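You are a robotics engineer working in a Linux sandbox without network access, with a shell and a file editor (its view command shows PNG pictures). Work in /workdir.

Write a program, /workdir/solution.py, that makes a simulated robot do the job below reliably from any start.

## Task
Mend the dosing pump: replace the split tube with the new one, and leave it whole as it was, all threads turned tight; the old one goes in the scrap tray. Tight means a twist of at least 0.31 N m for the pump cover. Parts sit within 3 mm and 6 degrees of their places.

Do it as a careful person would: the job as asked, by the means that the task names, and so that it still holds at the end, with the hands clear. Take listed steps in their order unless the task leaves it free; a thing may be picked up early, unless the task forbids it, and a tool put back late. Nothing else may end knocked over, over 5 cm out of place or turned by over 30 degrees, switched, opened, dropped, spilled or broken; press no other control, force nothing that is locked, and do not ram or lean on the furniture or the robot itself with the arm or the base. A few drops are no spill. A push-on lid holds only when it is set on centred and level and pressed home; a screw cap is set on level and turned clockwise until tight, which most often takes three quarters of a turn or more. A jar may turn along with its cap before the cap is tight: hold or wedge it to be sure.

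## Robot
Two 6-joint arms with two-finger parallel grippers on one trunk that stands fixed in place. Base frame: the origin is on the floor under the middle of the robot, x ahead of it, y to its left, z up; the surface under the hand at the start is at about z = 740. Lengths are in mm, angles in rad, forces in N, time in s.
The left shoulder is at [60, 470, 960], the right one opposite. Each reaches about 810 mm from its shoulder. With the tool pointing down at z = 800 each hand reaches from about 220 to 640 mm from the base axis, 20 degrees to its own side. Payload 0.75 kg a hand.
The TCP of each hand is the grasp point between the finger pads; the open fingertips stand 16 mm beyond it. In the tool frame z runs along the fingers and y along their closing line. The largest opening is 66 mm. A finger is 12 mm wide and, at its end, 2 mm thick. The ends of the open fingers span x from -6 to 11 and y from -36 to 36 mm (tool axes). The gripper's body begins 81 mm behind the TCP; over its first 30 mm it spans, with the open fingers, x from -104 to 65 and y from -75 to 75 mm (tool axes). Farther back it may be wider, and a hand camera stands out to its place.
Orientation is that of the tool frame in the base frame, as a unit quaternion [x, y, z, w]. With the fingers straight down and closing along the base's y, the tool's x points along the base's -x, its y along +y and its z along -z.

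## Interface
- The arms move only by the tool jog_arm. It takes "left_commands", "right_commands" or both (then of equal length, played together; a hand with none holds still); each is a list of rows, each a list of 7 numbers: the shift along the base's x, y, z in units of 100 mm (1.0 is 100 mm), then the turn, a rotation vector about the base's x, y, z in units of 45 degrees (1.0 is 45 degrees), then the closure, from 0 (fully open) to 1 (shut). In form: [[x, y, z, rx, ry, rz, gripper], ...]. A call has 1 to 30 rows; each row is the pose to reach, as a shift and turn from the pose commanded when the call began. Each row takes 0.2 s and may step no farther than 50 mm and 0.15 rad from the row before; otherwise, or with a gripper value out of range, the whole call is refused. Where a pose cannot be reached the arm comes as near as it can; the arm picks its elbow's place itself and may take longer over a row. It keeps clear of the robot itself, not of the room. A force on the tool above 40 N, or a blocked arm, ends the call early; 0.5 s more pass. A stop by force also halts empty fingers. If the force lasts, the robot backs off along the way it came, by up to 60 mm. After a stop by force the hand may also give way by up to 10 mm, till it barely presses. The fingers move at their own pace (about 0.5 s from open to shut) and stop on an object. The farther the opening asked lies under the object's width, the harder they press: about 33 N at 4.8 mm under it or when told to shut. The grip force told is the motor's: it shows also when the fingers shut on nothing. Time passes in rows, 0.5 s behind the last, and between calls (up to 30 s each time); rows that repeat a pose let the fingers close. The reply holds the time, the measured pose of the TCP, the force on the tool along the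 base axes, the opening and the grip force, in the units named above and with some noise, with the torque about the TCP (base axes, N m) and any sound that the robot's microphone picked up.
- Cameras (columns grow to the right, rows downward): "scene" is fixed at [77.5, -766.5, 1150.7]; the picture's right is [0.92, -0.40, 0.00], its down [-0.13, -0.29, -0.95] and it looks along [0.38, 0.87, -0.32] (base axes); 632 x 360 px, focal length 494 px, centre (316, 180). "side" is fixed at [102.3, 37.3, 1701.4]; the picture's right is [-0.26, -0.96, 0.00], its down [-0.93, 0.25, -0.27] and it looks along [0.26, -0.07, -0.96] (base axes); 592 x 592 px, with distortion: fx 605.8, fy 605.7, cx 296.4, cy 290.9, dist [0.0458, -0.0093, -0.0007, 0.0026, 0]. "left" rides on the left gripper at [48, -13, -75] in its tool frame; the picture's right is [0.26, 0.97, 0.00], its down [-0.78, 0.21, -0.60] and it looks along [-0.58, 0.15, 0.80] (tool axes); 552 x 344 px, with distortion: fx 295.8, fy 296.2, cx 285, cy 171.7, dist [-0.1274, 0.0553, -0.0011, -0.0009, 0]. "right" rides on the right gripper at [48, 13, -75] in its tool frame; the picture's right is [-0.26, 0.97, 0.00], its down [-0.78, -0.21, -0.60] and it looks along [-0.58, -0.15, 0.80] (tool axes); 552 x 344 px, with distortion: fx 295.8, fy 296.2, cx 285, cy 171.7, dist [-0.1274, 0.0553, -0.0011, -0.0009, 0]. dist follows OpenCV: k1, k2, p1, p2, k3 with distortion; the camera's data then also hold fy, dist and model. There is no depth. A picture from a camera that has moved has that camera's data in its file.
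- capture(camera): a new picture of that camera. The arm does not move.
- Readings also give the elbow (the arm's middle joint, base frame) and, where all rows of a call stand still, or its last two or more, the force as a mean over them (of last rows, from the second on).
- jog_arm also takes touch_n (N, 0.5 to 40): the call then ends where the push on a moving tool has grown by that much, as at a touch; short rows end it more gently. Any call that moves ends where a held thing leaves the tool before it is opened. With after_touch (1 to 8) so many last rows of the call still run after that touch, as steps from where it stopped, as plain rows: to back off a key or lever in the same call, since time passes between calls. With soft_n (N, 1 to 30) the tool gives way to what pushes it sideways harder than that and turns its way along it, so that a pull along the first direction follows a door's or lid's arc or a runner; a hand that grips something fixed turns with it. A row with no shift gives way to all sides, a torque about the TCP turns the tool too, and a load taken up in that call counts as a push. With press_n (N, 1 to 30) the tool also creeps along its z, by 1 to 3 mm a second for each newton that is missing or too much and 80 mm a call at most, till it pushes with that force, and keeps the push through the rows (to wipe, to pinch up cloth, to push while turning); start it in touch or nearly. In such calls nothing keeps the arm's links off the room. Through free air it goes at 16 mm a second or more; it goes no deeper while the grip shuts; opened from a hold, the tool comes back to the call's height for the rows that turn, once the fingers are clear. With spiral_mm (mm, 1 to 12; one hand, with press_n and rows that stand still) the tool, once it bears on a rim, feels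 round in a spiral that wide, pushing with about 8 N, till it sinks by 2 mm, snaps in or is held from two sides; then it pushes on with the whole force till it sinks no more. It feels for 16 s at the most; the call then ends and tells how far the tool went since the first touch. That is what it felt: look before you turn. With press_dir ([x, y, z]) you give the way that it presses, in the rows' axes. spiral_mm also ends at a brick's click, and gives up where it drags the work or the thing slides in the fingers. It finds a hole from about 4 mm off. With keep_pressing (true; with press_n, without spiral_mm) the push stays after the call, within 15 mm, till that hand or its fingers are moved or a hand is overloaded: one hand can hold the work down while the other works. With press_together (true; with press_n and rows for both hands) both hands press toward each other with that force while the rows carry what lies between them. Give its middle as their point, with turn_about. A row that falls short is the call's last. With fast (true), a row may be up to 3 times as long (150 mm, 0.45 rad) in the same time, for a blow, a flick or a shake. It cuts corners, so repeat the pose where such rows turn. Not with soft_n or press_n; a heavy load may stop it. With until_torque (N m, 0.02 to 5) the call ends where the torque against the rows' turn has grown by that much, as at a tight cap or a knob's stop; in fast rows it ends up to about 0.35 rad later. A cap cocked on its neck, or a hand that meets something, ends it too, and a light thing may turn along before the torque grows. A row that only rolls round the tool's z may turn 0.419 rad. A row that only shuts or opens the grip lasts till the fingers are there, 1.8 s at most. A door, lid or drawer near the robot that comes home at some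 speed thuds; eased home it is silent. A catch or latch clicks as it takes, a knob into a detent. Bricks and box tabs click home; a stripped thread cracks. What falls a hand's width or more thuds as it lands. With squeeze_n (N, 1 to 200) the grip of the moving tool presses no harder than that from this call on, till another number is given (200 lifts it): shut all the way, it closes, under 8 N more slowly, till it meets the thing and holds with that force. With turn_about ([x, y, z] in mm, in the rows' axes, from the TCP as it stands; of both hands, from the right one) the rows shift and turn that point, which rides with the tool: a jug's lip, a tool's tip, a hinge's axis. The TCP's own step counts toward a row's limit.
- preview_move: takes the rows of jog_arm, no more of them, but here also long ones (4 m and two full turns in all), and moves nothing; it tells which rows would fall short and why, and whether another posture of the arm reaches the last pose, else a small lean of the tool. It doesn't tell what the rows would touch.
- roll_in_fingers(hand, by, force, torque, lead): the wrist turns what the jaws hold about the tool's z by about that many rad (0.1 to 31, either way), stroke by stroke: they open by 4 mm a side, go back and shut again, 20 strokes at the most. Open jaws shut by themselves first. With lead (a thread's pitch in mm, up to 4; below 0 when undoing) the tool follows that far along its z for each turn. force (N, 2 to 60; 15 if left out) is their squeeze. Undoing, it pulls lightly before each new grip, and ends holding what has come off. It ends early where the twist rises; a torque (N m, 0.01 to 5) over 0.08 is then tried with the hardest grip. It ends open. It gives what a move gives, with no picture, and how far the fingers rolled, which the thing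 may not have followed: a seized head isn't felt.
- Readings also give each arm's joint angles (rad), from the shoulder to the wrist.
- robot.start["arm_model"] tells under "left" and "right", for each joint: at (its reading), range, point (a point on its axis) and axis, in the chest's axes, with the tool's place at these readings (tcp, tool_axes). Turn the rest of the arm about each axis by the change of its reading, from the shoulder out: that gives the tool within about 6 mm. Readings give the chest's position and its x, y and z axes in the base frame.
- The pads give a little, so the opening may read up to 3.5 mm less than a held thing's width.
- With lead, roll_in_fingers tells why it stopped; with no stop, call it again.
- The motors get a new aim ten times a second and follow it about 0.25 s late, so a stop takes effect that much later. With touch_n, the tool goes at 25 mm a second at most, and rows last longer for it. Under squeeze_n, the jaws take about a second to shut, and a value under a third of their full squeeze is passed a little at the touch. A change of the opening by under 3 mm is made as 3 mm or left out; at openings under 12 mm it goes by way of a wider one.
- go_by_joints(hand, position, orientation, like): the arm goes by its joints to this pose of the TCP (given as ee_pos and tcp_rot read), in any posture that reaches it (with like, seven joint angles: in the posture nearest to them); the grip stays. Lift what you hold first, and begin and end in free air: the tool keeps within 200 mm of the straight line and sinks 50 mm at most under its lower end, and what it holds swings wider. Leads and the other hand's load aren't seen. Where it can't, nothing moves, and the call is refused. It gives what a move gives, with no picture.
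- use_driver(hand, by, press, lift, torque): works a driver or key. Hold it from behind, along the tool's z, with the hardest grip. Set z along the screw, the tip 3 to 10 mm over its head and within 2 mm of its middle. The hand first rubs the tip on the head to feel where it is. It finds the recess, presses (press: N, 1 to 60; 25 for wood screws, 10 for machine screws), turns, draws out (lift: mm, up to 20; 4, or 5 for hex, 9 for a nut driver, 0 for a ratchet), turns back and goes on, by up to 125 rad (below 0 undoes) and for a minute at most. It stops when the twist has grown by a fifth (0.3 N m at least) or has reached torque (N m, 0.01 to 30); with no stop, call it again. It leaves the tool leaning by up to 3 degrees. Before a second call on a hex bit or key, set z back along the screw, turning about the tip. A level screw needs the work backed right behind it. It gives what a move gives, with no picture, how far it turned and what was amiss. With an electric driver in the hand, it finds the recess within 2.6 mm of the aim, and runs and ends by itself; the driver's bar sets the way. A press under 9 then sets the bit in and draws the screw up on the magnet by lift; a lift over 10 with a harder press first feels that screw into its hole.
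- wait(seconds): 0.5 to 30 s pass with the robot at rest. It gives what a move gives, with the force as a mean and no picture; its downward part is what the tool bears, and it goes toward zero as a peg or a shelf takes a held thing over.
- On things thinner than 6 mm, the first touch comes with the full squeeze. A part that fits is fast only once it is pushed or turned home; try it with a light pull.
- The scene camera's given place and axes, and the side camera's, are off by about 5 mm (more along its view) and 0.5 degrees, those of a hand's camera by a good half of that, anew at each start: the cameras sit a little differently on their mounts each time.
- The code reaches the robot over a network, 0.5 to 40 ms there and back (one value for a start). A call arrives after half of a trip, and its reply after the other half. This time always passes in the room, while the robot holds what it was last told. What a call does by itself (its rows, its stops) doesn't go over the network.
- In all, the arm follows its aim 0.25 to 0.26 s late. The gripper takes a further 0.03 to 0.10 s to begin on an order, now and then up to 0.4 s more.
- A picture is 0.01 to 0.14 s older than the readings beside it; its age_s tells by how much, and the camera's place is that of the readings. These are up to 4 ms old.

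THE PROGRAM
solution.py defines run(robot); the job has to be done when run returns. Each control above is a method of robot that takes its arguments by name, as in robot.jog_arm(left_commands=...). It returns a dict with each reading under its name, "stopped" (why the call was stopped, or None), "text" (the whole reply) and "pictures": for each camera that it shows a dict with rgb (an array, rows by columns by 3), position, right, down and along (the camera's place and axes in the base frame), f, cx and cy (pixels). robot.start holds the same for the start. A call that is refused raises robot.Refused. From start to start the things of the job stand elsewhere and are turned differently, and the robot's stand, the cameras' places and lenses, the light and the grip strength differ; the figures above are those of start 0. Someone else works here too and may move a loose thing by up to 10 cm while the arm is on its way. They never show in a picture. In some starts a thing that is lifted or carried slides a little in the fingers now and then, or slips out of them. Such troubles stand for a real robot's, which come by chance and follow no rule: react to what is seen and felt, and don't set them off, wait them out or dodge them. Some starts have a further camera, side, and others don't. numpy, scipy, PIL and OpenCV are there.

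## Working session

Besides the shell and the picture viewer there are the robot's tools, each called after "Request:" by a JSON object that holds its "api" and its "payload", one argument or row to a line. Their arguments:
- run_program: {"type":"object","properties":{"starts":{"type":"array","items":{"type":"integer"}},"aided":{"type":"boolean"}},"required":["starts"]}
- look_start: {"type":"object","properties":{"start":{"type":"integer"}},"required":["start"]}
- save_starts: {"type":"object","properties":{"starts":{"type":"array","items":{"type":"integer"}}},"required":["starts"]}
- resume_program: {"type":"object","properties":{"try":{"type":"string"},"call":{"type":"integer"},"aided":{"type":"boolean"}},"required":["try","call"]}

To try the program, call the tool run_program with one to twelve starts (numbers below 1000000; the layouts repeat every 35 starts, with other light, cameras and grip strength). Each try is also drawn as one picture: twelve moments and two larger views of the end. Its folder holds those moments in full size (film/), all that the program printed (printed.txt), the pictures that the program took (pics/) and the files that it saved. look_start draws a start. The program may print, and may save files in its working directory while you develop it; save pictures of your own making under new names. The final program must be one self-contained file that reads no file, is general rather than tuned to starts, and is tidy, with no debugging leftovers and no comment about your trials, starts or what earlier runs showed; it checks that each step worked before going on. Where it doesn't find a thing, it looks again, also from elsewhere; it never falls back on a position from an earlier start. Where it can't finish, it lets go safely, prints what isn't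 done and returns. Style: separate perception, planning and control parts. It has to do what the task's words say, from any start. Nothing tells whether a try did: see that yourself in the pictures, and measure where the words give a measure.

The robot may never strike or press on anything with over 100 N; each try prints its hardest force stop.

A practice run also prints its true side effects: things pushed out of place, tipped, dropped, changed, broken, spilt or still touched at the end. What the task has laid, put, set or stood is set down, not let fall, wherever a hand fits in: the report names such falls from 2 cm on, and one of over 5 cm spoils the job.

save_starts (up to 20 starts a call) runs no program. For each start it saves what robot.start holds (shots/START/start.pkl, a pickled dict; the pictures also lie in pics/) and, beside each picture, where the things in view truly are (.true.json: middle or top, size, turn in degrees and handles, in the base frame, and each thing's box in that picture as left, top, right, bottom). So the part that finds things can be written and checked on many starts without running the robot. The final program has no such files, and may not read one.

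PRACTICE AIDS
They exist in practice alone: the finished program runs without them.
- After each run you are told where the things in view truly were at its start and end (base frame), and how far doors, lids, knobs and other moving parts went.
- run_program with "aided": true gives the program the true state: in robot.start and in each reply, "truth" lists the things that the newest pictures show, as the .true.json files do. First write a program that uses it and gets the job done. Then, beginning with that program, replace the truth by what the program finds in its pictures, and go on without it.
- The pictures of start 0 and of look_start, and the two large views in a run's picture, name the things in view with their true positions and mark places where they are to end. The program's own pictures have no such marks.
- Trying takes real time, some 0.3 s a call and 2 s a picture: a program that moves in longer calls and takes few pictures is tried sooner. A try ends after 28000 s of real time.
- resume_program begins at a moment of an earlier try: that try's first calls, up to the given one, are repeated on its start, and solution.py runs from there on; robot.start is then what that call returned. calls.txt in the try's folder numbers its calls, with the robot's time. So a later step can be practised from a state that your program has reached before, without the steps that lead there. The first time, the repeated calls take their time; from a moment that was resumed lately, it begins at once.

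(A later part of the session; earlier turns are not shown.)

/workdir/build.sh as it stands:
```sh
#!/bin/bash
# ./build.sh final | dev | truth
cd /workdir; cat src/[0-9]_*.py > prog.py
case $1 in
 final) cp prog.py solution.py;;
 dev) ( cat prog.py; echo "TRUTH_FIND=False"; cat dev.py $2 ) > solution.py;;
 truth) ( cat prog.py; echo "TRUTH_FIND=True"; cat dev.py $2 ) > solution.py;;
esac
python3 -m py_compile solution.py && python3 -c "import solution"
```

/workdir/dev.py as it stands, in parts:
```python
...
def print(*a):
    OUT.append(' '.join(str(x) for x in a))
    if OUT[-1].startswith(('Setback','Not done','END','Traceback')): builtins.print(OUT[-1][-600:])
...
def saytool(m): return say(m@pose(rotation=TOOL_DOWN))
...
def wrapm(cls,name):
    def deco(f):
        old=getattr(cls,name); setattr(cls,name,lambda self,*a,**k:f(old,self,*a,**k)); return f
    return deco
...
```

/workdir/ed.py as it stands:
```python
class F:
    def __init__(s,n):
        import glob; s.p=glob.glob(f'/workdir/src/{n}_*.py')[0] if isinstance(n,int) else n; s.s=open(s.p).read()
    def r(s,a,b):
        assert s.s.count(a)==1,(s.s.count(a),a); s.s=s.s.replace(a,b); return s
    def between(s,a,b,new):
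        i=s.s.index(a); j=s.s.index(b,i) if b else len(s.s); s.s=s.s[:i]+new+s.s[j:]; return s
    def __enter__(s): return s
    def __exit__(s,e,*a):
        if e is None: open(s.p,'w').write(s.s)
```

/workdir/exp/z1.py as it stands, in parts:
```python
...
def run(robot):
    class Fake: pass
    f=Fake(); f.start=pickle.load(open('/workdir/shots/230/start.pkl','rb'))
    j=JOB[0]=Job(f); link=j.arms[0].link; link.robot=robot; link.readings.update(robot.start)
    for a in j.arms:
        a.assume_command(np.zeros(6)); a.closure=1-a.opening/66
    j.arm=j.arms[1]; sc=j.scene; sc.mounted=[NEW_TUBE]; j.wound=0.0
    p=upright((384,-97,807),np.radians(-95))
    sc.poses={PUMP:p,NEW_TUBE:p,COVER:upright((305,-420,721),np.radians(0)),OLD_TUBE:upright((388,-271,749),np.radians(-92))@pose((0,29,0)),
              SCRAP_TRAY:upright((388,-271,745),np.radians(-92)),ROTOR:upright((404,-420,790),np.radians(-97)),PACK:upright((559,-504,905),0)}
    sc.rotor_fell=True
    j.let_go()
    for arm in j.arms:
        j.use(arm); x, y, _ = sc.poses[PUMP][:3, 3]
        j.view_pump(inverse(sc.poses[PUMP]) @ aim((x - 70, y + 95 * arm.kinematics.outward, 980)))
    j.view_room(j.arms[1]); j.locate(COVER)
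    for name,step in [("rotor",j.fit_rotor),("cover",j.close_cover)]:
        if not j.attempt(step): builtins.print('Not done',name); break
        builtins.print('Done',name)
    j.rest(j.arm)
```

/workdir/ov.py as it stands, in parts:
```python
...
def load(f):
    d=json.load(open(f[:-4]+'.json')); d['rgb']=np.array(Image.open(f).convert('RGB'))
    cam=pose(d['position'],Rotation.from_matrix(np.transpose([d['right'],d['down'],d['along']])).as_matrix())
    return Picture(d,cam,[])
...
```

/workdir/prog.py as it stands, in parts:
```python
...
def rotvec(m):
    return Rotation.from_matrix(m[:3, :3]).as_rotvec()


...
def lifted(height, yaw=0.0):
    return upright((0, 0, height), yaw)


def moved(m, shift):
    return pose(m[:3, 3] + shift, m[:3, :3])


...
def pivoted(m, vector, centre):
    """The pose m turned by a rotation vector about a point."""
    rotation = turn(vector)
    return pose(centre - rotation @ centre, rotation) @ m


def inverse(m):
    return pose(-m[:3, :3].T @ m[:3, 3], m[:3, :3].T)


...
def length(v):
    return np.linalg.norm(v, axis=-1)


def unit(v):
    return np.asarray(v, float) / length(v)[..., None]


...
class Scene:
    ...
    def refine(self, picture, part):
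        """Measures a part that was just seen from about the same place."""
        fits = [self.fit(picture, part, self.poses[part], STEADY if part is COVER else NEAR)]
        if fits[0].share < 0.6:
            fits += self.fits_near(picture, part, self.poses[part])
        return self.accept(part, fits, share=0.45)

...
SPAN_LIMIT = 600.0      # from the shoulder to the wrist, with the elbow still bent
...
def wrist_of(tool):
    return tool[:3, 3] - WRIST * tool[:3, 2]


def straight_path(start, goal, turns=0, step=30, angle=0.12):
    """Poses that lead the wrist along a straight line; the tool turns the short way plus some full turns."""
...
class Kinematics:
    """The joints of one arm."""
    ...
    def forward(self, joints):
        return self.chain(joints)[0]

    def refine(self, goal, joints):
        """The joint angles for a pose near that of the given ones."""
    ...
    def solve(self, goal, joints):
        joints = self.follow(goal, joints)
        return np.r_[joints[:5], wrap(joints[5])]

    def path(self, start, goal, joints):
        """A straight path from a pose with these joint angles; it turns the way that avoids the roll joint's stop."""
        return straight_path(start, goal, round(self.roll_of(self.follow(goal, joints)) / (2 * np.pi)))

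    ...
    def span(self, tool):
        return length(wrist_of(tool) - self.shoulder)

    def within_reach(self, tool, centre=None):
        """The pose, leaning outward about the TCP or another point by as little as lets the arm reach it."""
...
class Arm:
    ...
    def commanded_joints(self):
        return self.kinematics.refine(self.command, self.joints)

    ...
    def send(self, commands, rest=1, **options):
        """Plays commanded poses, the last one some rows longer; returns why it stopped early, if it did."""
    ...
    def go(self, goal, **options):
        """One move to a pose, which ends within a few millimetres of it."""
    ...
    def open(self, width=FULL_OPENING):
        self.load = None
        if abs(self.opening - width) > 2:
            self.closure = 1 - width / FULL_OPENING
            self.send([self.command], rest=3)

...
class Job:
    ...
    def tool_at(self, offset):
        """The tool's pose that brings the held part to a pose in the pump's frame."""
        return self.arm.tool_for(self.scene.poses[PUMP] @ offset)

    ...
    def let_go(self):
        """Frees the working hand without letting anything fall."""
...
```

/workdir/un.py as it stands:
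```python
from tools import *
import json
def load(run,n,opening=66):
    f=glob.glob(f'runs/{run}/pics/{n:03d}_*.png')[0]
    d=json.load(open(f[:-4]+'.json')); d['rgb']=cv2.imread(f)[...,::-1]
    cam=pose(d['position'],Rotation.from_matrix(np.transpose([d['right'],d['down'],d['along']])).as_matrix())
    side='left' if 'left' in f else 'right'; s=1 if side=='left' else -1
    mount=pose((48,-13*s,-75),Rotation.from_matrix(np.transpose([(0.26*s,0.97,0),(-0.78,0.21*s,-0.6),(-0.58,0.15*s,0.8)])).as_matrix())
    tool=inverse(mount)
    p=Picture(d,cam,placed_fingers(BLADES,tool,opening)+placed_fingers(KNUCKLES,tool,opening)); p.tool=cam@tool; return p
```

Request:
{"api": "run_program", "payload": {
  "starts": [236,237,238,239,240,241,242,243,244,245,246,247]
}}

```text
start 236: the program ran to its end; ended at 481 s after 345 calls; force stops 0; side effects: none; picture: runs/084_start236/film.png
truly, at the start (base frame, mm): dosing pump middle [369.0, 68.0, 789.0], turned -79.0 degrees; new tube middle [353.0, 235.0, 760.0], turned -87.0 degrees; pump rotor middle [384.0, 71.0, 825.0], turned -79.0 degrees; pump cover middle [384.0, 71.0, 849.0], turned -79.0 degrees; split tube middle [357.0, 66.0, 822.0], turned -79.0 degrees; scrap tray top [400.0, -92.0, 749.0], turned -87.0 degrees; scrap tray middle [400.0, -92.0, 760.0], turned -87.0 degrees; service tray middle [402.0, 56.0, 748.0], turned -87.0 degrees; blue coupling middle [361.0, -341.0, 748.0], turned 0.0 degrees; red coupling middle [447.0, -331.0, 748.0], turned 0.0 degrees; detergent pack middle [565.0, -354.0, 822.0], turned -90.0 degrees
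truly, at the end (base frame, mm): dosing pump middle [371.0, 67.0, 789.0], turned -78.0 degrees; new tube middle [360.0, 65.0, 822.0], turned -77.0 degrees; pump rotor middle [386.0, 71.0, 825.0], turned -75.0 degrees; pump cover middle [386.0, 71.0, 850.0], turned -76.0 degrees; split tube middle [400.0, -98.0, 764.0], turned -87.0 degrees; scrap tray top [402.0, -94.0, 749.0], turned -87.0 degrees; blue coupling middle [361.0, -341.0, 748.0], turned 0.0 degrees; red coupling middle [318.0, -451.0, 748.0], turned 0.0 degrees; black plug middle [275.0, -483.0, 748.0], turned -180.0 degrees; red coupling middle [447.0, -331.0, 748.0], turned 0.0 degrees; blue coupling middle [404.0, -501.0, 748.0], turned 0.0 degrees; detergent pack middle [565.0, -354.0, 822.0], turned -90.0 degrees; rinse aid pack middle [565.0, -455.0, 822.0], turned -90.0 degrees; blue hose middle [362.0, -575.0, 744.0]; red hose middle [447.0, -565.0, 744.0]; scrap tray middle [402.0, -94.0, 760.0], turned -87.0 degrees
Done: find the parts.
Done: take the cover off.
Done: take the rotor out.
Done: put the split tube in the scrap tray.
Done: fit the new tube.
Done: fit the rotor.
Done: screw the cover on tight.

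start 237: the program ran to its end; ended at 479 s after 348 calls; force stops 0; side effects: none; picture: runs/084_start237/film.png
truly, at the start (base frame, mm): dosing pump middle [437.0, 87.0, 789.0], turned -87.0 degrees; new tube middle [422.0, 261.0, 760.0], turned -104.0 degrees; pump rotor middle [452.0, 88.0, 825.0], turned -87.0 degrees; pump cover middle [452.0, 88.0, 849.0], turned -87.0 degrees; split tube middle [424.0, 86.0, 822.0], turned -87.0 degrees; scrap tray top [395.0, -55.0, 749.0], turned -90.0 degrees; scrap tray middle [395.0, -55.0, 760.0], turned -90.0 degrees; service tray middle [406.0, 93.0, 748.0], turned -90.0 degrees; blue coupling middle [361.0, -341.0, 748.0], turned 0.0 degrees; red coupling middle [447.0, -331.0, 748.0], turned 0.0 degrees; detergent pack middle [565.0, -354.0, 822.0], turned -90.0 degrees; pump leaflet middle [724.0, 132.0, 873.0], turned -79.0 degrees
truly, at the end (base frame, mm): dosing pump middle [438.0, 85.0, 789.0], turned -86.0 degrees; new tube middle [427.0, 84.0, 822.0], turned -87.0 degrees; pump rotor middle [453.0, 86.0, 825.0], turned -85.0 degrees; pump cover middle [453.0, 86.0, 850.0], turned -85.0 degrees; split tube middle [397.0, -57.0, 764.0], turned -91.0 degrees; scrap tray top [396.0, -56.0, 749.0], turned -90.0 degrees; blue coupling middle [361.0, -341.0, 748.0], turned 0.0 degrees; red coupling middle [318.0, -451.0, 748.0], turned 0.0 degrees; red coupling middle [447.0, -331.0, 748.0], turned 0.0 degrees; black plug middle [275.0, -483.0, 748.0], turned -180.0 degrees; detergent pack middle [565.0, -354.0, 822.0], turned -90.0 degrees; blue coupling middle [404.0, -501.0, 748.0], turned 0.0 degrees; rinse aid pack middle [565.0, -455.0, 822.0], turned -90.0 degrees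; blue hose middle [362.0, -575.0, 744.0]; red hose middle [447.0, -565.0, 744.0]; service tray middle [407.0, 92.0, 748.0], turned -90.0 degrees
Done: find the parts.
Done: take the cover off.
Done: take the rotor out.
Done: put the split tube in the scrap tray.
Done: fit the new tube.
Done: fit the rotor.
Done: screw the cover on tight.

start 238: the program ran to its end; ended at 400 s after 295 calls; force stops 0; side effects: pump cover is still touched; picture: runs/084_start238/film.png
truly, at the start (base frame, mm): dosing pump middle [472.0, 53.0, 789.0], turned -107.0 degrees; new tube middle [445.0, 208.0, 760.0], turned -93.0 degrees; pump rotor middle [486.0, 49.0, 825.0], turned -107.0 degrees; pump cover middle [486.0, 49.0, 849.0], turned -107.0 degrees; split tube middle [460.0, 57.0, 822.0], turned -107.0 degrees; scrap tray top [487.0, -102.0, 749.0], turned -93.0 degrees; scrap tray middle [487.0, -102.0, 760.0], turned -93.0 degrees; service tray middle [504.0, 45.0, 748.0], turned -93.0 degrees; blue coupling middle [461.0, -341.0, 748.0], turned 0.0 degrees; red coupling middle [547.0, -331.0, 748.0], turned 0.0 degrees
truly, at the end (base frame, mm): dosing pump middle [473.0, 52.0, 789.0], turned -107.0 degrees; new tube middle [463.0, 55.0, 822.0], turned -106.0 degrees; pump rotor middle [487.0, 48.0, 825.0], turned -106.0 degrees; pump cover middle [487.0, 48.0, 853.0], turned -127.0 degrees; split tube middle [487.0, -103.0, 764.0], turned -93.0 degrees; scrap tray top [488.0, -103.0, 749.0], turned -93.0 degrees; service tray middle [505.0, 44.0, 748.0], turned -93.0 degrees; scrap tray middle [488.0, -103.0, 760.0], turned -93.0 degrees; red coupling middle [418.0, -451.0, 748.0], turned 0.0 degrees; blue coupling middle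 [461.0, -341.0, 748.0], turned 0.0 degrees; black plug middle [375.0, -483.0, 748.0], turned -180.0 degrees; pump leaflet middle [827.0, 102.0, 873.0], turned -86.0 degrees; red coupling middle [547.0, -331.0, 748.0], turned 0.0 degrees; blue coupling middle [504.0, -501.0, 748.0], turned 0.0 degrees; blue hose middle [462.0, -575.0, 744.0]; detergent pack middle [665.0, -354.0, 822.0], turned -90.0 degrees
Done: find the parts.
Done: take the cover off.
Done: take the rotor out.
Done: put the split tube in the scrap tray.
Done: fit the new tube.
Done: fit the rotor.
Setback: the robot refused a call (row 1 steps farther than a row can; nothing moved).
Setback: the robot refused a call (row 1 steps farther than a row can; nothing moved).
Setback: the robot refused a call (row 1 steps farther than a row can; nothing moved).
Setback: the robot refused a call (row 1 steps farther than a row can; nothing moved).
Setback: the robot refused a call (row 1 steps farther than a row can; nothing moved).
Setback: the robot refused a call (row 1 steps farther than a row can; nothing moved).
Setback: the robot refused a call (row 1 steps farther than a row can; nothing moved).
Setback: the robot refused a call (row 1 steps farther than a row can; nothing moved).
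Setback: the robot refused a call (row 1 steps farther than a row can; nothing moved).
Setback: the robot refused a call (row 1 steps farther than a row can; nothing moved).
Setback: the robot refused a call (row 1 steps farther than a row can; nothing moved).
Setback: the robot refused a call (row 1 steps farther than a row can; nothing moved).
Not done: screw the cover on tight.
Setback: the robot refused a call (row 1 steps farther than a row can; nothing moved).
Setback: the robot refused a call (row 1 steps farther than a row can; nothing moved).
Setback: the robot refused a call (row 1 steps farther than a row can; nothing moved).
Setback: the robot refused a call (row 1 steps farther than a row can; nothing moved).
Setback: the robot refused a call (row 1 steps farther than a row can; nothing moved).
Setback: the robot refused a call (row 1 steps farther than a row can; nothing moved).
Setback: the robot refused a call (row 1 steps farther than a row can; nothing moved).
Setback: the robot refused a call (row 1 steps farther than a row can; nothing moved).
Setback: the robot refused a call (row 1 steps farther than a row can; nothing moved).
Setback: the robot refused a call (row 1 steps farther than a row can; nothing moved).
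Setback: the robot refused a call (row 1 steps farther than a row can; nothing moved).
Setback: the robot refused a call (row 1 steps farther than a row can; nothing moved).

start 239: the program ran to its end; ended at 453 s after 354 calls; force stops 0; side effects: none; picture: runs/084_start239/film.png
truly, at the start (base frame, mm): dosing pump middle [470.0, 42.0, 789.0], turned -90.0 degrees; new tube middle [451.0, 172.0, 760.0], turned -89.0 degrees; pump rotor middle [485.0, 42.0, 825.0], turned -90.0 degrees; pump cover middle [485.0, 42.0, 849.0], turned -90.0 degrees; split tube middle [458.0, 42.0, 822.0], turned -90.0 degrees; scrap tray top [512.0, -135.0, 749.0], turned -89.0 degrees; service tray middle [520.0, 13.0, 748.0], turned -89.0 degrees; scrap tray middle [512.0, -135.0, 760.0], turned -89.0 degrees
truly, at the end (base frame, mm): dosing pump middle [476.0, 45.0, 789.0], turned -94.0 degrees; new tube middle [466.0, 45.0, 822.0], turned -94.0 degrees; pump rotor middle [491.0, 44.0, 825.0], turned -94.0 degrees; pump cover middle [491.0, 44.0, 853.0], turned -120.0 degrees; split tube middle [510.0, -138.0, 764.0], turned -89.0 degrees; scrap tray top [513.0, -136.0, 749.0], turned -89.0 degrees; service tray middle [521.0, 12.0, 748.0], turned -89.0 degrees; scrap tray middle [513.0, -136.0, 760.0], turned -89.0 degrees; pump leaflet middle [827.0, 26.0, 873.0], turned -76.0 degrees; blue coupling middle [461.0, -391.0, 748.0], turned 0.0 degrees; red coupling middle [418.0, -501.0, 748.0], turned 0.0 degrees; black plug middle [375.0, -533.0, 748.0], turned 180.0 degrees; red coupling middle [547.0, -381.0, 748.0], turned 0.0 degrees; blue coupling middle [504.0, -551.0, 748.0], turned 0.0 degrees; detergent pack middle [664.0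, -404.0, 822.0], turned -90.0 degrees; blue hose middle [462.0, -625.0, 744.0]
Done: find the parts.
Done: take the cover off.
Done: take the rotor out.
Done: put the split tube in the scrap tray.
Done: fit the new tube.
Done: fit the rotor.
Setback: the robot refused a call (row 1 steps farther than a row can; nothing moved).
Setback: the robot refused a call (row 1 steps farther than a row can; nothing moved).
Setback: the robot refused a call (row 1 steps farther than a row can; nothing moved).
Setback: the robot refused a call (row 1 steps farther than a row can; nothing moved).
Setback: the robot refused a call (row 1 steps farther than a row can; nothing moved).
Setback: the robot refused a call (row 1 steps farther than a row can; nothing moved).
Setback: the robot refused a call (row 1 steps farther than a row can; nothing moved).
Setback: the robot refused a call (row 1 steps farther than a row can; nothing moved).
Setback: the robot refused a call (row 1 steps farther than a row can; nothing moved).
Setback: the robot refused a call (row 1 steps farther than a row can; nothing moved).
Setback: the robot refused a call (row 1 steps farther than a row can; nothing moved).
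Setback: the robot refused a call (row 1 steps farther than a row can; nothing moved).
Not done: screw the cover on tight.
Setback: the robot refused a call (row 1 steps farther than a row can; nothing moved).
Setback: the robot refused a call (row 1 steps farther than a row can; nothing moved).
Setback: the robot refused a call (row 1 steps farther than a row can; nothing moved).
Setback: the robot refused a call (row 1 steps farther than a row can; nothing moved).
Setback: the robot refused a call (row 1 steps farther than a row can; nothing moved).
Setback: the robot refused a call (row 1 steps farther than a row can; nothing moved).
Setback: the robot refused a call (row 1 steps farther than a row can; nothing moved).
Setback: the robot refused a call (row 1 steps farther than a row can; nothing moved).
Setback: the robot refused a call (row 1 steps farther than a row can; nothing moved).
Setback: the robot refused a call (row 1 steps farther than a row can; nothing moved).
Setback: the robot refused a call (row 1 steps farther than a row can; nothing moved).
Setback: the robot refused a call (row 1 steps farther than a row can; nothing moved).

start 240: the program ran to its end; ended at 536 s after 365 calls; force stops 0; side effects: none; picture: runs/084_start240/film.png
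truly, at the start (base frame, mm): dosing pump middle [428.0, -54.0, 789.0], turned -92.0 degrees; new tube middle [383.0, 75.0, 760.0], turned -89.0 degrees; pump rotor middle [443.0, -54.0, 825.0], turned -92.0 degrees; pump cover middle [443.0, -54.0, 849.0], turned -92.0 degrees; split tube middle [415.0, -53.0, 822.0], turned -92.0 degrees; scrap tray top [448.0, -232.0, 749.0], turned -89.0 degrees; scrap tray middle [448.0, -232.0, 760.0], turned -89.0 degrees; service tray middle [454.0, -83.0, 748.0], turned -89.0 degrees; blue coupling middle [411.0, -441.0, 748.0], turned 0.0 degrees
truly, at the end (base frame, mm): dosing pump middle [429.0, -53.0, 789.0], turned -93.0 degrees; new tube middle [418.0, -53.0, 822.0], turned -93.0 degrees; pump rotor middle [444.0, -54.0, 825.0], turned -92.0 degrees; pump cover middle [444.0, -54.0, 850.0], turned -97.0 degrees; split tube middle [450.0, -232.0, 764.0], turned -89.0 degrees; scrap tray top [448.0, -231.0, 749.0], turned -89.0 degrees; blue coupling middle [411.0, -441.0, 748.0], turned 0.0 degrees; scrap tray middle [448.0, -231.0, 760.0], turned -89.0 degrees; red coupling middle [497.0, -431.0, 748.0], turned 0.0 degrees; red coupling middle [368.0, -551.0, 748.0], turned 0.0 degrees; black plug middle [325.0, -583.0, 748.0], turned 180.0 degrees; detergent pack middle [614.0, -454.0, 822.0], turned -90.0 degrees; service tray middle [455.0, -83.0, 748.0], turned -89.0 degrees; rinse aid pack middle [614.0, -555.0, 822.0], turned -90.0 degrees; blue hose middle [412.0, -675.0, 744.0]
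Done: find the parts.
Done: take the cover off.
Done: take the rotor out.
Done: put the split tube in the scrap tray.
Done: fit the new tube.
Done: fit the rotor.
Done: screw the cover on tight.

start 241: the program ran to its end; ended at 509 s after 363 calls; force stops 0; side effects: none; picture: runs/084_start241/film.png
truly, at the start (base frame, mm): dosing pump middle [409.0, 33.0, 789.0], turned -100.0 degrees; new tube middle [349.0, 175.0, 760.0], turned -93.0 degrees; pump rotor middle [424.0, 30.0, 825.0], turned -100.0 degrees; pump cover middle [424.0, 30.0, 849.0], turned -100.0 degrees; split tube middle [397.0, 35.0, 822.0], turned -100.0 degrees; scrap tray top [389.0, -135.0, 749.0], turned -93.0 degrees; scrap tray middle [389.0, -135.0, 760.0], turned -93.0 degrees; service tray middle [407.0, 12.0, 748.0], turned -93.0 degrees; blue coupling middle [361.0, -391.0, 748.0], turned 0.0 degrees
truly, at the end (base frame, mm): dosing pump middle [409.0, 31.0, 789.0], turned -101.0 degrees; new tube middle [399.0, 33.0, 822.0], turned -101.0 degrees; pump rotor middle [424.0, 28.0, 825.0], turned -103.0 degrees; pump cover middle [424.0, 28.0, 850.0], turned -106.0 degrees; split tube middle [388.0, -139.0, 764.0], turned -93.0 degrees; scrap tray top [390.0, -136.0, 749.0], turned -93.0 degrees; blue coupling middle [361.0, -391.0, 748.0], turned 0.0 degrees; red coupling middle [318.0, -501.0, 748.0], turned 0.0 degrees; red coupling middle [447.0, -381.0, 748.0], turned 0.0 degrees; black plug middle [275.0, -533.0, 748.0], turned -180.0 degrees; detergent pack middle [565.0, -404.0, 822.0], turned -90.0 degrees; blue coupling middle [404.0, -551.0, 748.0], turned 0.0 degrees; scrap tray middle [390.0, -136.0, 760.0], turned -93.0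 degrees; rinse aid pack middle [565.0, -505.0, 822.0], turned -90.0 degrees; blue hose middle [362.0, -625.0, 744.0]; red hose middle [447.0, -615.0, 744.0]
Done: find the parts.
Done: take the cover off.
Done: take the rotor out.
Done: put the split tube in the scrap tray.
Done: fit the new tube.
Done: fit the rotor.
Done: screw the cover on tight.

start 242: the program ran to its end; ended at 550 s after 397 calls; force stops 0; side effects: none; picture: runs/084_start242/film.png
truly, at the start (base frame, mm): dosing pump middle [418.0, 6.0, 789.0], turned -89.0 degrees; new tube middle [328.0, 132.0, 760.0], turned -87.0 degrees; pump rotor middle [433.0, 6.0, 825.0], turned -89.0 degrees; pump cover middle [433.0, 6.0, 849.0], turned -89.0 degrees; split tube middle [406.0, 6.0, 822.0], turned -89.0 degrees; scrap tray top [403.0, -172.0, 749.0], turned -87.0 degrees; service tray middle [404.0, -23.0, 748.0], turned -87.0 degrees; scrap tray middle [403.0, -172.0, 760.0], turned -87.0 degrees; pump leaflet middle [685.0, -14.0, 873.0], turned -87.0 degrees
truly, at the end (base frame, mm): dosing pump middle [419.0, 4.0, 789.0], turned -89.0 degrees; new tube middle [409.0, 4.0, 822.0], turned -89.0 degrees; pump rotor middle [434.0, 5.0, 825.0], turned -89.0 degrees; pump cover middle [434.0, 5.0, 850.0], turned -88.0 degrees; split tube middle [402.0, -173.0, 764.0], turned -87.0 degrees; scrap tray top [403.0, -173.0, 749.0], turned -87.0 degrees; blue coupling middle [361.0, -491.0, 748.0], turned 0.0 degrees; scrap tray middle [403.0, -173.0, 760.0], turned -87.0 degrees; red coupling middle [447.0, -481.0, 748.0], turned 0.0 degrees; detergent pack middle [564.0, -505.0, 822.0], turned -90.0 degrees; red coupling middle [318.0, -601.0, 748.0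], turned 0.0 degrees; black plug middle [275.0, -633.0, 748.0], turned 180.0 degrees; rinse aid pack middle [564.0, -606.0, 822.0], turned -90.0 degrees; blue coupling middle [404.0, -651.0, 748.0], turned 0.0 degrees; service tray middle [405.0, -24.0, 748.0], turned -87.0 degrees
Done: find the parts.
Done: take the cover off.
Done: take the rotor out.
Done: put the split tube in the scrap tray.
Done: fit the new tube.
Done: fit the rotor.
Done: screw the cover on tight.

start 243: the program ran to its end; ended at 539 s after 370 calls; force stops 0; side effects: none; picture: runs/084_start243/film.png
truly, at the start (base frame, mm): dosing pump middle [395.0, 121.0, 789.0], turned -80.0 degrees; new tube middle [334.0, 271.0, 760.0], turned -91.0 degrees; pump rotor middle [410.0, 124.0, 825.0], turned -80.0 degrees; pump cover middle [410.0, 124.0, 849.0], turned -80.0 degrees; split tube middle [383.0, 119.0, 822.0], turned -80.0 degrees; scrap tray top [388.0, -38.0, 749.0], turned -91.0 degrees; scrap tray middle [388.0, -38.0, 760.0], turned -91.0 degrees; service tray middle [400.0, 110.0, 748.0], turned -91.0 degrees; pump leaflet middle [711.0, 88.0, 873.0], turned -99.0 degrees; blue coupling middle [361.0, -341.0, 748.0], turned 0.0 degrees; red coupling middle [447.0, -331.0, 748.0], turned 0.0 degrees; detergent pack middle [564.0, -355.0, 822.0], turned -90.0 degrees
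truly, at the end (base frame, mm): dosing pump middle [397.0, 120.0, 789.0], turned -80.0 degrees; new tube middle [386.0, 118.0, 822.0], turned -80.0 degrees; pump rotor middle [411.0, 123.0, 825.0], turned -80.0 degrees; pump cover middle [411.0, 122.0, 850.0], turned -78.0 degrees; split tube middle [390.0, -34.0, 764.0], turned -90.0 degrees; scrap tray top [389.0, -39.0, 749.0], turned -91.0 degrees; blue coupling middle [361.0, -341.0, 748.0], turned 0.0 degrees; red coupling middle [318.0, -451.0, 748.0], turned 0.0 degrees; black plug middle [275.0, -483.0, 748.0], turned 180.0 degrees; red coupling middle [447.0, -331.0, 748.0], turned 0.0 degrees; detergent pack middle [564.0, -355.0, 822.0], turned -90.0 degrees; blue coupling middle [404.0, -501.0, 748.0], turned 0.0 degrees; rinse aid pack middle [564.0, -456.0, 822.0], turned -90.0 degrees; blue hose middle [362.0, -575.0, 744.0]; service tray middle [401.0, 109.0, 748.0], turned -91.0 degrees; red hose middle [447.0, -565.0, 744.0]
Done: find the parts.
Done: take the cover off.
Done: take the rotor out.
Done: put the split tube in the scrap tray.
Setback: the new tube is not where it was.
Done: fit the new tube.
Done: fit the rotor.
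Done: screw the cover on tight.

start 244: the program ran to its end; ended at 667 s after 458 calls; force stops 0; side effects: none; picture: runs/084_start244/film.png
truly, at the start (base frame, mm): dosing pump middle [422.0, -14.0, 789.0], turned -95.0 degrees; new tube middle [340.0, 153.0, 760.0], turned -92.0 degrees; pump rotor middle [437.0, -16.0, 825.0], turned -95.0 degrees; pump cover middle [437.0, -16.0, 849.0], turned -95.0 degrees; split tube middle [409.0, -13.0, 822.0], turned -95.0 degrees; scrap tray top [389.0, -157.0, 749.0], turned -92.0 degrees; scrap tray middle [389.0, -157.0, 760.0], turned -92.0 degrees; service tray middle [403.0, -9.0, 748.0], turned -92.0 degrees; blue coupling middle [361.0, -391.0, 748.0], turned 0.0 degrees; red coupling middle [447.0, -381.0, 748.0], turned 0.0 degrees; detergent pack middle [564.0, -404.0, 822.0], turned -90.0 degrees
truly, at the end (base frame, mm): dosing pump middle [422.0, -14.0, 789.0], turned -96.0 degrees; new tube middle [412.0, -13.0, 822.0], turned -95.0 degrees; pump rotor middle [437.0, -16.0, 825.0], turned -96.0 degrees; pump cover middle [437.0, -16.0, 850.0], turned -94.0 degrees; split tube middle [392.0, -157.0, 764.0], turned -92.0 degrees; scrap tray top [390.0, -156.0, 749.0], turned -92.0 degrees; blue coupling middle [361.0, -391.0, 748.0], turned 0.0 degrees; red coupling middle [447.0, -381.0, 748.0], turned 0.0 degrees; red coupling middle [318.0, -501.0, 748.0], turned 0.0 degrees; black plug middle [275.0, -533.0, 748.0], turned 180.0 degrees; detergent pack middle [564.0, -404.0, 822.0], turned -90.0 degrees; scrap tray middle [390.0, -156.0, 760.0], turned -92.0 degrees; blue coupling middle [404.0, -551.0, 748.0], turned 0.0 degrees; rinse aid pack middle [564.0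, -505.0, 822.0], turned -90.0 degrees; blue hose middle [362.0, -625.0, 744.0]; red hose middle [447.0, -615.0, 744.0]
Done: find the parts.
Done: take the cover off.
Done: take the rotor out.
Done: put the split tube in the scrap tray.
Done: fit the new tube.
Done: fit the rotor.
Done: screw the cover on tight.

start 245: the program ran to its end; ended at 543 s after 382 calls; force stops 0; side effects: none; picture: runs/084_start245/film.png
truly, at the start (base frame, mm): dosing pump middle [355.0, -15.0, 789.0], turned -91.0 degrees; new tube middle [329.0, 113.0, 760.0], turned -88.0 degrees; pump rotor middle [370.0, -15.0, 825.0], turned -91.0 degrees; pump cover middle [370.0, -15.0, 849.0], turned -91.0 degrees; split tube middle [342.0, -15.0, 822.0], turned -91.0 degrees; scrap tray top [397.0, -193.0, 749.0], turned -88.0 degrees; service tray middle [402.0, -45.0, 748.0], turned -88.0 degrees; scrap tray middle [397.0, -193.0, 760.0], turned -88.0 degrees
truly, at the end (base frame, mm): dosing pump middle [357.0, -14.0, 789.0], turned -91.0 degrees; new tube middle [346.0, -14.0, 822.0], turned -92.0 degrees; pump rotor middle [371.0, -15.0, 825.0], turned -92.0 degrees; pump cover middle [372.0, -15.0, 850.0], turned -89.0 degrees; split tube middle [398.0, -199.0, 764.0], turned -88.0 degrees; scrap tray top [398.0, -193.0, 749.0], turned -88.0 degrees; blue coupling middle [361.0, -491.0, 748.0], turned 0.0 degrees; scrap tray middle [398.0, -193.0, 760.0], turned -88.0 degrees; red coupling middle [447.0, -481.0, 748.0], turned 0.0 degrees; detergent pack middle [564.0, -505.0, 822.0], turned -90.0 degrees; red coupling middle [318.0, -601.0, 748.0], turned 0.0 degrees; black plug middle [275.0, -633.0, 748.0], turned 180.0 degrees; rinse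 aid pack middle [564.0, -606.0, 822.0], turned -90.0 degrees; service tray middle [403.0, -45.0, 748.0], turned -88.0 degrees; blue coupling middle [404.0, -651.0, 748.0], turned 0.0 degrees
Done: find the parts.
Done: take the cover off.
Done: take the rotor out.
Done: put the split tube in the scrap tray.
Done: fit the new tube.
Setback: the rotor is not where it was.
Done: fit the rotor.
Done: screw the cover on tight.

start 246: the program ran to its end; ended at 497 s after 340 calls; force stops 0; side effects: none; picture: runs/084_start246/film.png
truly, at the start (base frame, mm): dosing pump middle [433.0, -14.0, 789.0], turned -95.0 degrees; new tube middle [373.0, 136.0, 760.0], turned -90.0 degrees; pump rotor middle [448.0, -15.0, 825.0], turned -95.0 degrees; pump cover middle [448.0, -15.0, 849.0], turned -95.0 degrees; split tube middle [420.0, -13.0, 822.0], turned -95.0 degrees; scrap tray top [429.0, -172.0, 749.0], turned -90.0 degrees; scrap tray middle [429.0, -172.0, 760.0], turned -90.0 degrees; service tray middle [440.0, -24.0, 748.0], turned -90.0 degrees; blue coupling middle [411.0, -441.0, 748.0], turned 0.0 degrees; red coupling middle [497.0, -431.0, 748.0], turned 0.0 degrees
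truly, at the end (base frame, mm): dosing pump middle [434.0, -13.0, 789.0], turned -95.0 degrees; new tube middle [422.0, -12.0, 822.0], turned -94.0 degrees; pump rotor middle [448.0, -15.0, 825.0], turned -95.0 degrees; pump cover middle [448.0, -14.0, 850.0], turned -95.0 degrees; split tube middle [425.0, -173.0, 764.0], turned -90.0 degrees; scrap tray top [430.0, -171.0, 749.0], turned -90.0 degrees; blue coupling middle [411.0, -441.0, 748.0], turned 0.0 degrees; red coupling middle [497.0, -431.0, 748.0], turned 0.0 degrees; red coupling middle [368.0, -551.0, 748.0], turned 0.0 degrees; scrap tray middle [430.0, -171.0, 760.0], turned -90.0 degrees; black plug middle [325.0, -583.0, 748.0], turned -180.0 degrees; detergent pack middle [615.0, -454.0, 822.0], turned -90.0 degrees; blue coupling middle [454.0, -601.0, 748.0], turned 0.0 degrees; rinse aid pack middle [615.0, -555.0, 822.0], turned -90.0 degrees; blue hose middle [412.0, -675.0, 744.0]
Done: find the parts.
Done: take the cover off.
Done: take the rotor out.
Done: put the split tube in the scrap tray.
Done: fit the new tube.
Done: fit the rotor.
Done: screw the cover on tight.

start 247: the program ran to its end; ended at 537 s after 374 calls; force stops 0; side effects: none; picture: runs/084_start247/film.png
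truly, at the start (base frame, mm): dosing pump middle [437.0, 28.0, 789.0], turned -74.0 degrees; new tube middle [453.0, 175.0, 760.0], turned -102.0 degrees; pump rotor middle [452.0, 32.0, 825.0], turned -74.0 degrees; pump cover middle [452.0, 32.0, 849.0], turned -74.0 degrees; split tube middle [425.0, 25.0, 822.0], turned -74.0 degrees; scrap tray top [428.0, -126.0, 749.0], turned -91.0 degrees; scrap tray middle [428.0, -126.0, 760.0], turned -91.0 degrees; service tray middle [441.0, 22.0, 748.0], turned -91.0 degrees; blue coupling middle [411.0, -441.0, 748.0], turned 0.0 degrees; red coupling middle [497.0, -431.0, 748.0], turned 0.0 degrees
truly, at the end (base frame, mm): dosing pump middle [438.0, 28.0, 789.0], turned -74.0 degrees; new tube middle [427.0, 25.0, 822.0], turned -74.0 degrees; pump rotor middle [452.0, 32.0, 825.0], turned -76.0 degrees; pump cover middle [452.0, 32.0, 850.0], turned -73.0 degrees; split tube middle [433.0, -126.0, 764.0], turned -92.0 degrees; scrap tray top [429.0, -126.0, 749.0], turned -91.0 degrees; blue coupling middle [411.0, -441.0, 748.0], turned 0.0 degrees; red coupling middle [368.0, -551.0, 748.0], turned 0.0 degrees; red coupling middle [497.0, -431.0, 748.0], turned 0.0 degrees; black plug middle [325.0, -583.0, 748.0], turned -180.0 degrees; scrap tray middle [429.0, -126.0, 760.0], turned -91.0 degrees; detergent pack middle [615.0, -454.0, 822.0], turned -90.0 degrees; blue coupling middle [454.0, -601.0, 748.0], turned 0.0 degrees; rinse aid pack middle [615.0, -555.0, 822.0], turned -90.0 degrees; blue hose middle [412.0, -675.0, 744.0]
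Done: find the parts.
Done: take the cover off.
Done: take the rotor out.
Done: put the split tube in the scrap tray.
Done: fit the new tube.
Done: fit the rotor.
Setback: the cover slipped out of the fingers.
Done: screw the cover on tight.
```

```bash
cd /workdir && ls runs/084_start238; tail -8 runs/084_start238/calls.txt; tail -8 runs/084_start239/calls.txt; cat > exp/z3.py <<'EOF'
@wrapm(Job,'start_thread')
def _(old,self):
    a=self.arm
    def st(t):
        q=a.commanded_joints(); builtins.print(t,'pose',saytool(a.pose),'cmd',saytool(a.command),'span %d %d'%(a.kinematics.span(a.pose),a.kinematics.span(a.command)),'q',a.joints,'qc',q,'fw',saytool(a.kinematics.forward(q)))
    st('before'); old(self); st('after')
@wrapm(Job,'attempt')
def _(old,self,step):
    try: step(); return True
    except Setback as e:
        builtins.print('SB',e)
        if 'refused' in str(e): raise RuntimeError()
        self.let_go(); return old(self,step)
EOF
./build.sh dev exp/z3.py
```

```text
calls.txt
film
film.png
pics
printed.txt
solution.py
264 391.0 s jog_arm
265 391.0 s capture
266 392.4 s jog_arm
267 392.4 s capture
268 394.3 s jog_arm
269 395.3 s jog_arm
270 397.2 s jog_arm
271 398.8 s jog_arm
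323 443.1 s capture
324 444.5 s jog_arm
325 444.5 s capture
326 446.8 s jog_arm
327 447.7 s jog_arm
328 449.1 s jog_arm
329 450.6 s jog_arm
330 452.6 s jog_arm
```

Request:
{"api": "run_program", "payload": {
  "starts": [238,239],
  "aided": true
}}

```text
start 238: the program ran to its end; ended at 438 s after 312 calls; force stops 0; side effects: none; picture: runs/085_start238/film.png
truly, at the start (base frame, mm): dosing pump middle [472.0, 53.0, 789.0], turned -107.0 degrees; new tube middle [445.0, 208.0, 760.0], turned -93.0 degrees; pump rotor middle [486.0, 49.0, 825.0], turned -107.0 degrees; pump cover middle [486.0, 49.0, 849.0], turned -107.0 degrees; split tube middle [460.0, 57.0, 822.0], turned -107.0 degrees; scrap tray top [487.0, -102.0, 749.0], turned -93.0 degrees; scrap tray middle [487.0, -102.0, 760.0], turned -93.0 degrees; service tray middle [504.0, 45.0, 748.0], turned -93.0 degrees; blue coupling middle [461.0, -341.0, 748.0], turned 0.0 degrees; red coupling middle [547.0, -331.0, 748.0], turned 0.0 degrees
truly, at the end (base frame, mm): dosing pump middle [473.0, 52.0, 789.0], turned -107.0 degrees; new tube middle [463.0, 55.0, 822.0], turned -106.0 degrees; pump rotor middle [487.0, 47.0, 825.0], turned -106.0 degrees; pump cover middle [488.0, 48.0, 853.0], turned -126.0 degrees; split tube middle [488.0, -103.0, 764.0], turned -93.0 degrees; scrap tray top [488.0, -103.0, 749.0], turned -93.0 degrees; service tray middle [505.0, 44.0, 748.0], turned -93.0 degrees; scrap tray middle [488.0, -103.0, 760.0], turned -93.0 degrees; red coupling middle [418.0, -451.0, 748.0], turned 0.0 degrees; blue coupling middle [461.0, -341.0, 748.0], turned 0.0 degrees; black plug middle [375.0, -483.0, 748.0], turned -180.0 degrees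; pump leaflet middle [827.0, 102.0, 873.0], turned -86.0 degrees; red coupling middle [547.0, -331.0, 748.0], turned 0.0 degrees; blue coupling middle [504.0, -501.0, 748.0], turned 0.0 degrees; blue hose middle [462.0, -575.0, 744.0]; detergent pack middle [665.0, -354.0, 822.0], turned -90.0 degrees
before pose (500.8 53.0 876.1|-24.0 7.4 71.1) cmd (489.2 50.0 878.5|-24.8 10.4 71.0) span 582 581 q [0.62 0.93 0.76 0.47 1.37 1.79] qc [0.63 0.93 0.76 0.47 1.36 1.79] fw (489.2 50.0 878.5|-24.8 10.4 71.0)
after pose (496.1 50.0 876.0|-20.7 14.3 54.8) cmd (488.7 55.1 878.5|-18.4 19.6 46.9) span 605 615 q [0.63 1.18 0.26 0.48 1.72 1.64] qc [0.62 1.32 0.24 0.5  1.97 1.62] fw (439.2 91.3 817.8|-8.3 34.8 51.4)
SB the robot refused a call (row 1 steps farther than a row can; nothing moved)
].run()
                                                                             ~~~~~~~~~~^^
  File "solution.py", line 1849, in run
    while steps and self.attempt(steps[0][1]):
                    ~~~~~~~~~~~~^^^^^^^^^^^^^
  File "solution.py", line 1911, in <lambda>
    old=getattr(cls,name); setattr(cls,name,lambda self,*a,**k:f(old,self,*a,**k)); return f
                                                               ~^^^^^^^^^^^^^^^^^
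  File "solution.py", line 1997, in _
    if 'refused' in str(e): raise RuntimeError()
                            ^^^^^^^^^^^^^^^^^^^^
RuntimeError

END 311 calls 437.8 s; cpu 25 new tubeT(-0 2 0|t0 y1) rotorT(1 -0 0|t0 y1)

start 239: the program ran to its end; ended at 500 s after 348 calls; force stops 0; side effects: none; picture: runs/085_start239/film.png
truly, at the start (base frame, mm): dosing pump middle [470.0, 42.0, 789.0], turned -90.0 degrees; new tube middle [451.0, 172.0, 760.0], turned -89.0 degrees; pump rotor middle [485.0, 42.0, 825.0], turned -90.0 degrees; pump cover middle [485.0, 42.0, 849.0], turned -90.0 degrees; split tube middle [458.0, 42.0, 822.0], turned -90.0 degrees; scrap tray top [512.0, -135.0, 749.0], turned -89.0 degrees; service tray middle [520.0, 13.0, 748.0], turned -89.0 degrees; scrap tray middle [512.0, -135.0, 760.0], turned -89.0 degrees
truly, at the end (base frame, mm): dosing pump middle [473.0, 41.0, 789.0], turned -90.0 degrees; new tube middle [462.0, 41.0, 822.0], turned -91.0 degrees; pump rotor middle [488.0, 41.0, 825.0], turned -86.0 degrees; pump cover middle [488.0, 41.0, 850.0], turned -87.0 degrees; split tube middle [508.0, -140.0, 764.0], turned -89.0 degrees; scrap tray top [513.0, -137.0, 749.0], turned -89.0 degrees; blue coupling middle [461.0, -391.0, 748.0], turned 0.0 degrees; red coupling middle [418.0, -501.0, 748.0], turned 0.0 degrees; black plug middle [375.0, -533.0, 748.0], turned 180.0 degrees; red coupling middle [547.0, -381.0, 748.0], turned 0.0 degrees; blue coupling middle [504.0, -551.0, 748.0], turned 0.0 degrees; scrap tray middle [513.0, -137.0, 760.0], turned -89.0 degrees; detergent pack middle [664.0, -404.0, 822.0], turned -90.0 degrees; blue hose middle [462.0, -625.0, 744.0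]
before pose (489.2 35.1 874.7|-25.3 1.7 85.4) cmd (491.6 43.4 873.4|-23.2 1.1 84.3) span 566 565 q [0.68 0.85 0.92 0.36 1.16 2.04] qc [0.67 0.84 0.93 0.36 1.15 2.03] fw (491.6 43.4 873.4|-23.2 1.1 84.3)
after pose (489.0 33.6 874.8|-22.7 11.9 61.0) cmd (494.4 42.0 873.4|-20.7 10.5 60.2) span 599 598 q [0.65 1.07 0.5  0.41 1.52 1.7 ] qc [0.65 1.06 0.51 0.4  1.5  1.69] fw (494.4 42.0 873.4|-20.7 10.5 60.2)
END 348 calls 499.8 s; cpu 26 new tubeT(0 1 0|t0 y-1) rotorT(0 0 0|t0 y4)
```

```bash
cd /workdir && PYTHONPATH=. python3 - <<'EOF'
from ed import F
with F(3) as f:
    f.r("ROLL_LIMIT = 2.95\n","ELBOW_LIMIT = 0.24\nROLL_LIMIT = 2.95\n")
    f.r('''        """The joint angles for a pose near that of the given ones."""
''','''        """The joint angles for a pose near that of the given ones; the elbow stays bent even if they fall short."""
''')
    f.r('''            step = np.linalg.solve(jacobian.T @ jacobian + 2 * np.eye(6), jacobian.T @ error)
            joints = joints + step / max(1, np.abs(step).max() / 0.3)
            joints[2] = max(joints[2], 0.24)
''','''            for elbow_damping in (2, 1e12):
                damping = np.diag((2, 2, elbow_damping, 2, 2, 2))
                step = np.linalg.solve(jacobian.T @ jacobian + damping, jacobian.T @ error)
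                if joints[2] > ELBOW_LIMIT or step[2] > 0:
                    break
            joints = joints + step / max(1, np.abs(step).max() / 0.3)
            joints[2] = max(joints[2], ELBOW_LIMIT)
''')
with F(4) as f:
    f.r('''        kinematics, joints = self.kinematics, self.joints
        actual = joints + self.reading_errors
''','''        kinematics, joints = self.kinematics, self.joints
        goal, actual = kinematics.within_reach(goal), joints + self.reading_errors
''')
    f.r("return self.send([start] + kinematics.path(start, end, taut), **options)","return self.send(straight_path(self.command, start) + kinematics.path(start, end, taut), **options)")
    f.r("stopped = self.go(self.kinematics.within_reach(goal))","stopped = self.go(goal)")
with F(5) as f:
    f.r("arm.go(arm.kinematics.within_reach(self.tool_at(tipped @ lifted(0, angle))))","arm.go(self.tool_at(tipped @ lifted(0, angle)))")
    f.r("arm.go(arm.kinematics.within_reach(moved(low, (0, 0, 20))))","arm.go(moved(low, (0, 0, 20)))")
    f.r('''        self.wound = 0.42
        arm.send([pivoted(arm.command, (0, 0, -angle), centre) for angle in np.linspace(0, self.wound, 8)[1:]])
''','''        turns = [pivoted(arm.command, (0, 0, -0.06 * step), centre) for step in range(1, 8)]
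        turns = list(takewhile(lambda tool: arm.kinematics.span(tool) < SPAN_LIMIT, turns))
        self.wound = 0.06 * len(turns)
        arm.send(turns)
''')
with F(0) as f:
    f.r("from itertools import groupby, product","from itertools import groupby, product, takewhile")
EOF
./build.sh final; cat > t5.py <<'EOF'
import pickle,numpy as np
from prog import *
np.set_printoptions(suppress=True,precision=2)
k=Kinematics(pickle.load(open('shots/230/start.pkl','rb')),'left')
q=np.array([0.63,1.18,0.26,0.48,1.72,1.64]); m=k.forward(q); print(k.span(m))
d=unit(wrist_of(m)-k.shoulder)
for e in (-30,-5,0,3,10,30,80):
    g=moved(m,d*e); r=k.refine(g,q); f=k.forward(r); print(e,r,length(f[:3,3]-g[:3,3]).round(2),np.degrees(length(rotvec(f@inverse(g)))).round(2),len(straight_path(g,f)))
EOF
python3 t5.py
```

```text
605.5335598696232
-30 [0.63 0.9  0.83 0.48 1.46 1.51] 0.0 0.0 1
-5 [0.63 1.08 0.46 0.48 1.63 1.59] 0.0 0.0 1
0 [0.63 1.18 0.26 0.48 1.72 1.64] 0.0 0.0 1
3 [0.63 1.19 0.24 0.48 1.72 1.64] 1.44 0.41 1
10 [0.63 1.19 0.24 0.48 1.71 1.64] 4.98 1.41 1
30 [0.63 1.19 0.24 0.48 1.66 1.64] 15.03 4.29 2
80 [0.63 1.19 0.24 0.48 1.53 1.64] 40.01 11.48 5
```

```bash
cd /workdir && ./build.sh dev exp/z3.py
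```

```text
(no output)
```

Request:
{"api": "run_program", "payload": {
  "starts": [238,239],
  "aided": true
}}

```text
start 238: the program ran to its end; ended at 483 s after 326 calls; force stops 0; side effects: none; picture: runs/086_start238/film.png
truly, at the start (base frame, mm): dosing pump middle [472.0, 53.0, 789.0], turned -107.0 degrees; new tube middle [445.0, 208.0, 760.0], turned -93.0 degrees; pump rotor middle [486.0, 49.0, 825.0], turned -107.0 degrees; pump cover middle [486.0, 49.0, 849.0], turned -107.0 degrees; split tube middle [460.0, 57.0, 822.0], turned -107.0 degrees; scrap tray top [487.0, -102.0, 749.0], turned -93.0 degrees; scrap tray middle [487.0, -102.0, 760.0], turned -93.0 degrees; service tray middle [504.0, 45.0, 748.0], turned -93.0 degrees; blue coupling middle [461.0, -341.0, 748.0], turned 0.0 degrees; red coupling middle [547.0, -331.0, 748.0], turned 0.0 degrees
truly, at the end (base frame, mm): dosing pump middle [473.0, 52.0, 789.0], turned -107.0 degrees; new tube middle [463.0, 54.0, 822.0], turned -106.0 degrees; pump rotor middle [487.0, 48.0, 825.0], turned -108.0 degrees; pump cover middle [487.0, 47.0, 850.0], turned -107.0 degrees; split tube middle [488.0, -105.0, 764.0], turned -94.0 degrees; scrap tray top [488.0, -103.0, 749.0], turned -93.0 degrees; red coupling middle [418.0, -451.0, 748.0], turned 0.0 degrees; blue coupling middle [461.0, -341.0, 748.0], turned 0.0 degrees; black plug middle [375.0, -483.0, 748.0], turned -180.0 degrees; red coupling middle [547.0, -331.0, 748.0], turned 0.0 degrees; blue coupling middle [504.0, -501.0, 748.0], turned 0.0 degrees; blue hose middle [462.0, -575.0, 744.0]; scrap tray middle [488.0, -103.0, 760.0], turned -93.0 degrees; detergent pack middle [665.0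, -354.0, 822.0], turned -90.0 degrees; rinse aid pack middle [665.0, -455.0, 822.0], turned -90.0 degrees; red hose middle [547.0, -565.0, 744.0]
before pose (500.6 53.3 871.6|-23.7 7.7 71.1) cmd (488.1 47.8 882.2|-25.0 10.2 70.5) span 582 581 q [0.62 0.94 0.75 0.47 1.38 1.79] qc [0.63 0.92 0.77 0.47 1.36 1.78] fw (488.1 47.8 882.2|-25.0 10.2 70.5)
after pose (500.5 52.4 871.6|-21.4 12.7 58.2) cmd (487.0 51.0 882.2|-21.9 15.8 56.7) span 601 599 q [0.62 1.1  0.44 0.47 1.61 1.64] qc [0.62 1.07 0.48 0.47 1.6  1.62] fw (487.0 51.0 882.2|-21.9 15.8 56.7)
END 326 calls 482.9 s; cpu 26 new tubeT(1 2 0|t0 y1) rotorT(-0 -0 0|t0 y-1)

start 239: the program ran to its end; ended at 521 s after 368 calls; force stops 0; side effects: none; picture: runs/086_start239/film.png
truly, at the start (base frame, mm): dosing pump middle [470.0, 42.0, 789.0], turned -90.0 degrees; new tube middle [451.0, 172.0, 760.0], turned -89.0 degrees; pump rotor middle [485.0, 42.0, 825.0], turned -90.0 degrees; pump cover middle [485.0, 42.0, 849.0], turned -90.0 degrees; split tube middle [458.0, 42.0, 822.0], turned -90.0 degrees; scrap tray top [512.0, -135.0, 749.0], turned -89.0 degrees; service tray middle [520.0, 13.0, 748.0], turned -89.0 degrees; scrap tray middle [512.0, -135.0, 760.0], turned -89.0 degrees
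truly, at the end (base frame, mm): dosing pump middle [472.0, 41.0, 789.0], turned -90.0 degrees; new tube middle [461.0, 41.0, 822.0], turned -91.0 degrees; pump rotor middle [487.0, 41.0, 825.0], turned -90.0 degrees; pump cover middle [487.0, 41.0, 850.0], turned -87.0 degrees; split tube middle [511.0, -139.0, 764.0], turned -90.0 degrees; scrap tray top [513.0, -136.0, 749.0], turned -89.0 degrees; blue coupling middle [461.0, -391.0, 748.0], turned 0.0 degrees; red coupling middle [418.0, -501.0, 748.0], turned 0.0 degrees; black plug middle [375.0, -533.0, 748.0], turned 180.0 degrees; red coupling middle [547.0, -381.0, 748.0], turned 0.0 degrees; blue coupling middle [504.0, -551.0, 748.0], turned 0.0 degrees; scrap tray middle [513.0, -136.0, 760.0], turned -89.0 degrees; blue hose middle [462.0, -625.0, 744.0]; detergent pack middle [664.0, -404.0, 822.0], turned -90.0 degrees
before pose (489.5 37.4 874.4|-25.4 1.9 85.3) cmd (492.4 47.5 875.2|-23.1 1.1 84.6) span 565 564 q [0.67 0.84 0.94 0.37 1.16 2.03] qc [0.67 0.83 0.94 0.36 1.15 2.03] fw (492.4 47.5 875.2|-23.1 1.1 84.6)
after pose (490.2 35.9 874.5|-22.8 12.0 61.0) cmd (496.7 45.4 875.2|-20.6 10.4 60.5) span 598 598 q [0.65 1.06 0.51 0.41 1.52 1.7 ] qc [0.64 1.06 0.5  0.4  1.51 1.69] fw (496.7 45.4 875.2|-20.6 10.4 60.5)
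END 368 calls 520.6 s; cpu 28 new tubeT(0 1 0|t0 y-1) rotorT(0 0 0|t0 y0)
```

```bash
cd /workdir && ./build.sh final && awk 'length>120{print FILENAME": "FNR}' solution.py; python3 un.py; cp solution.py final_v8.py
```

```text
(no output)
```

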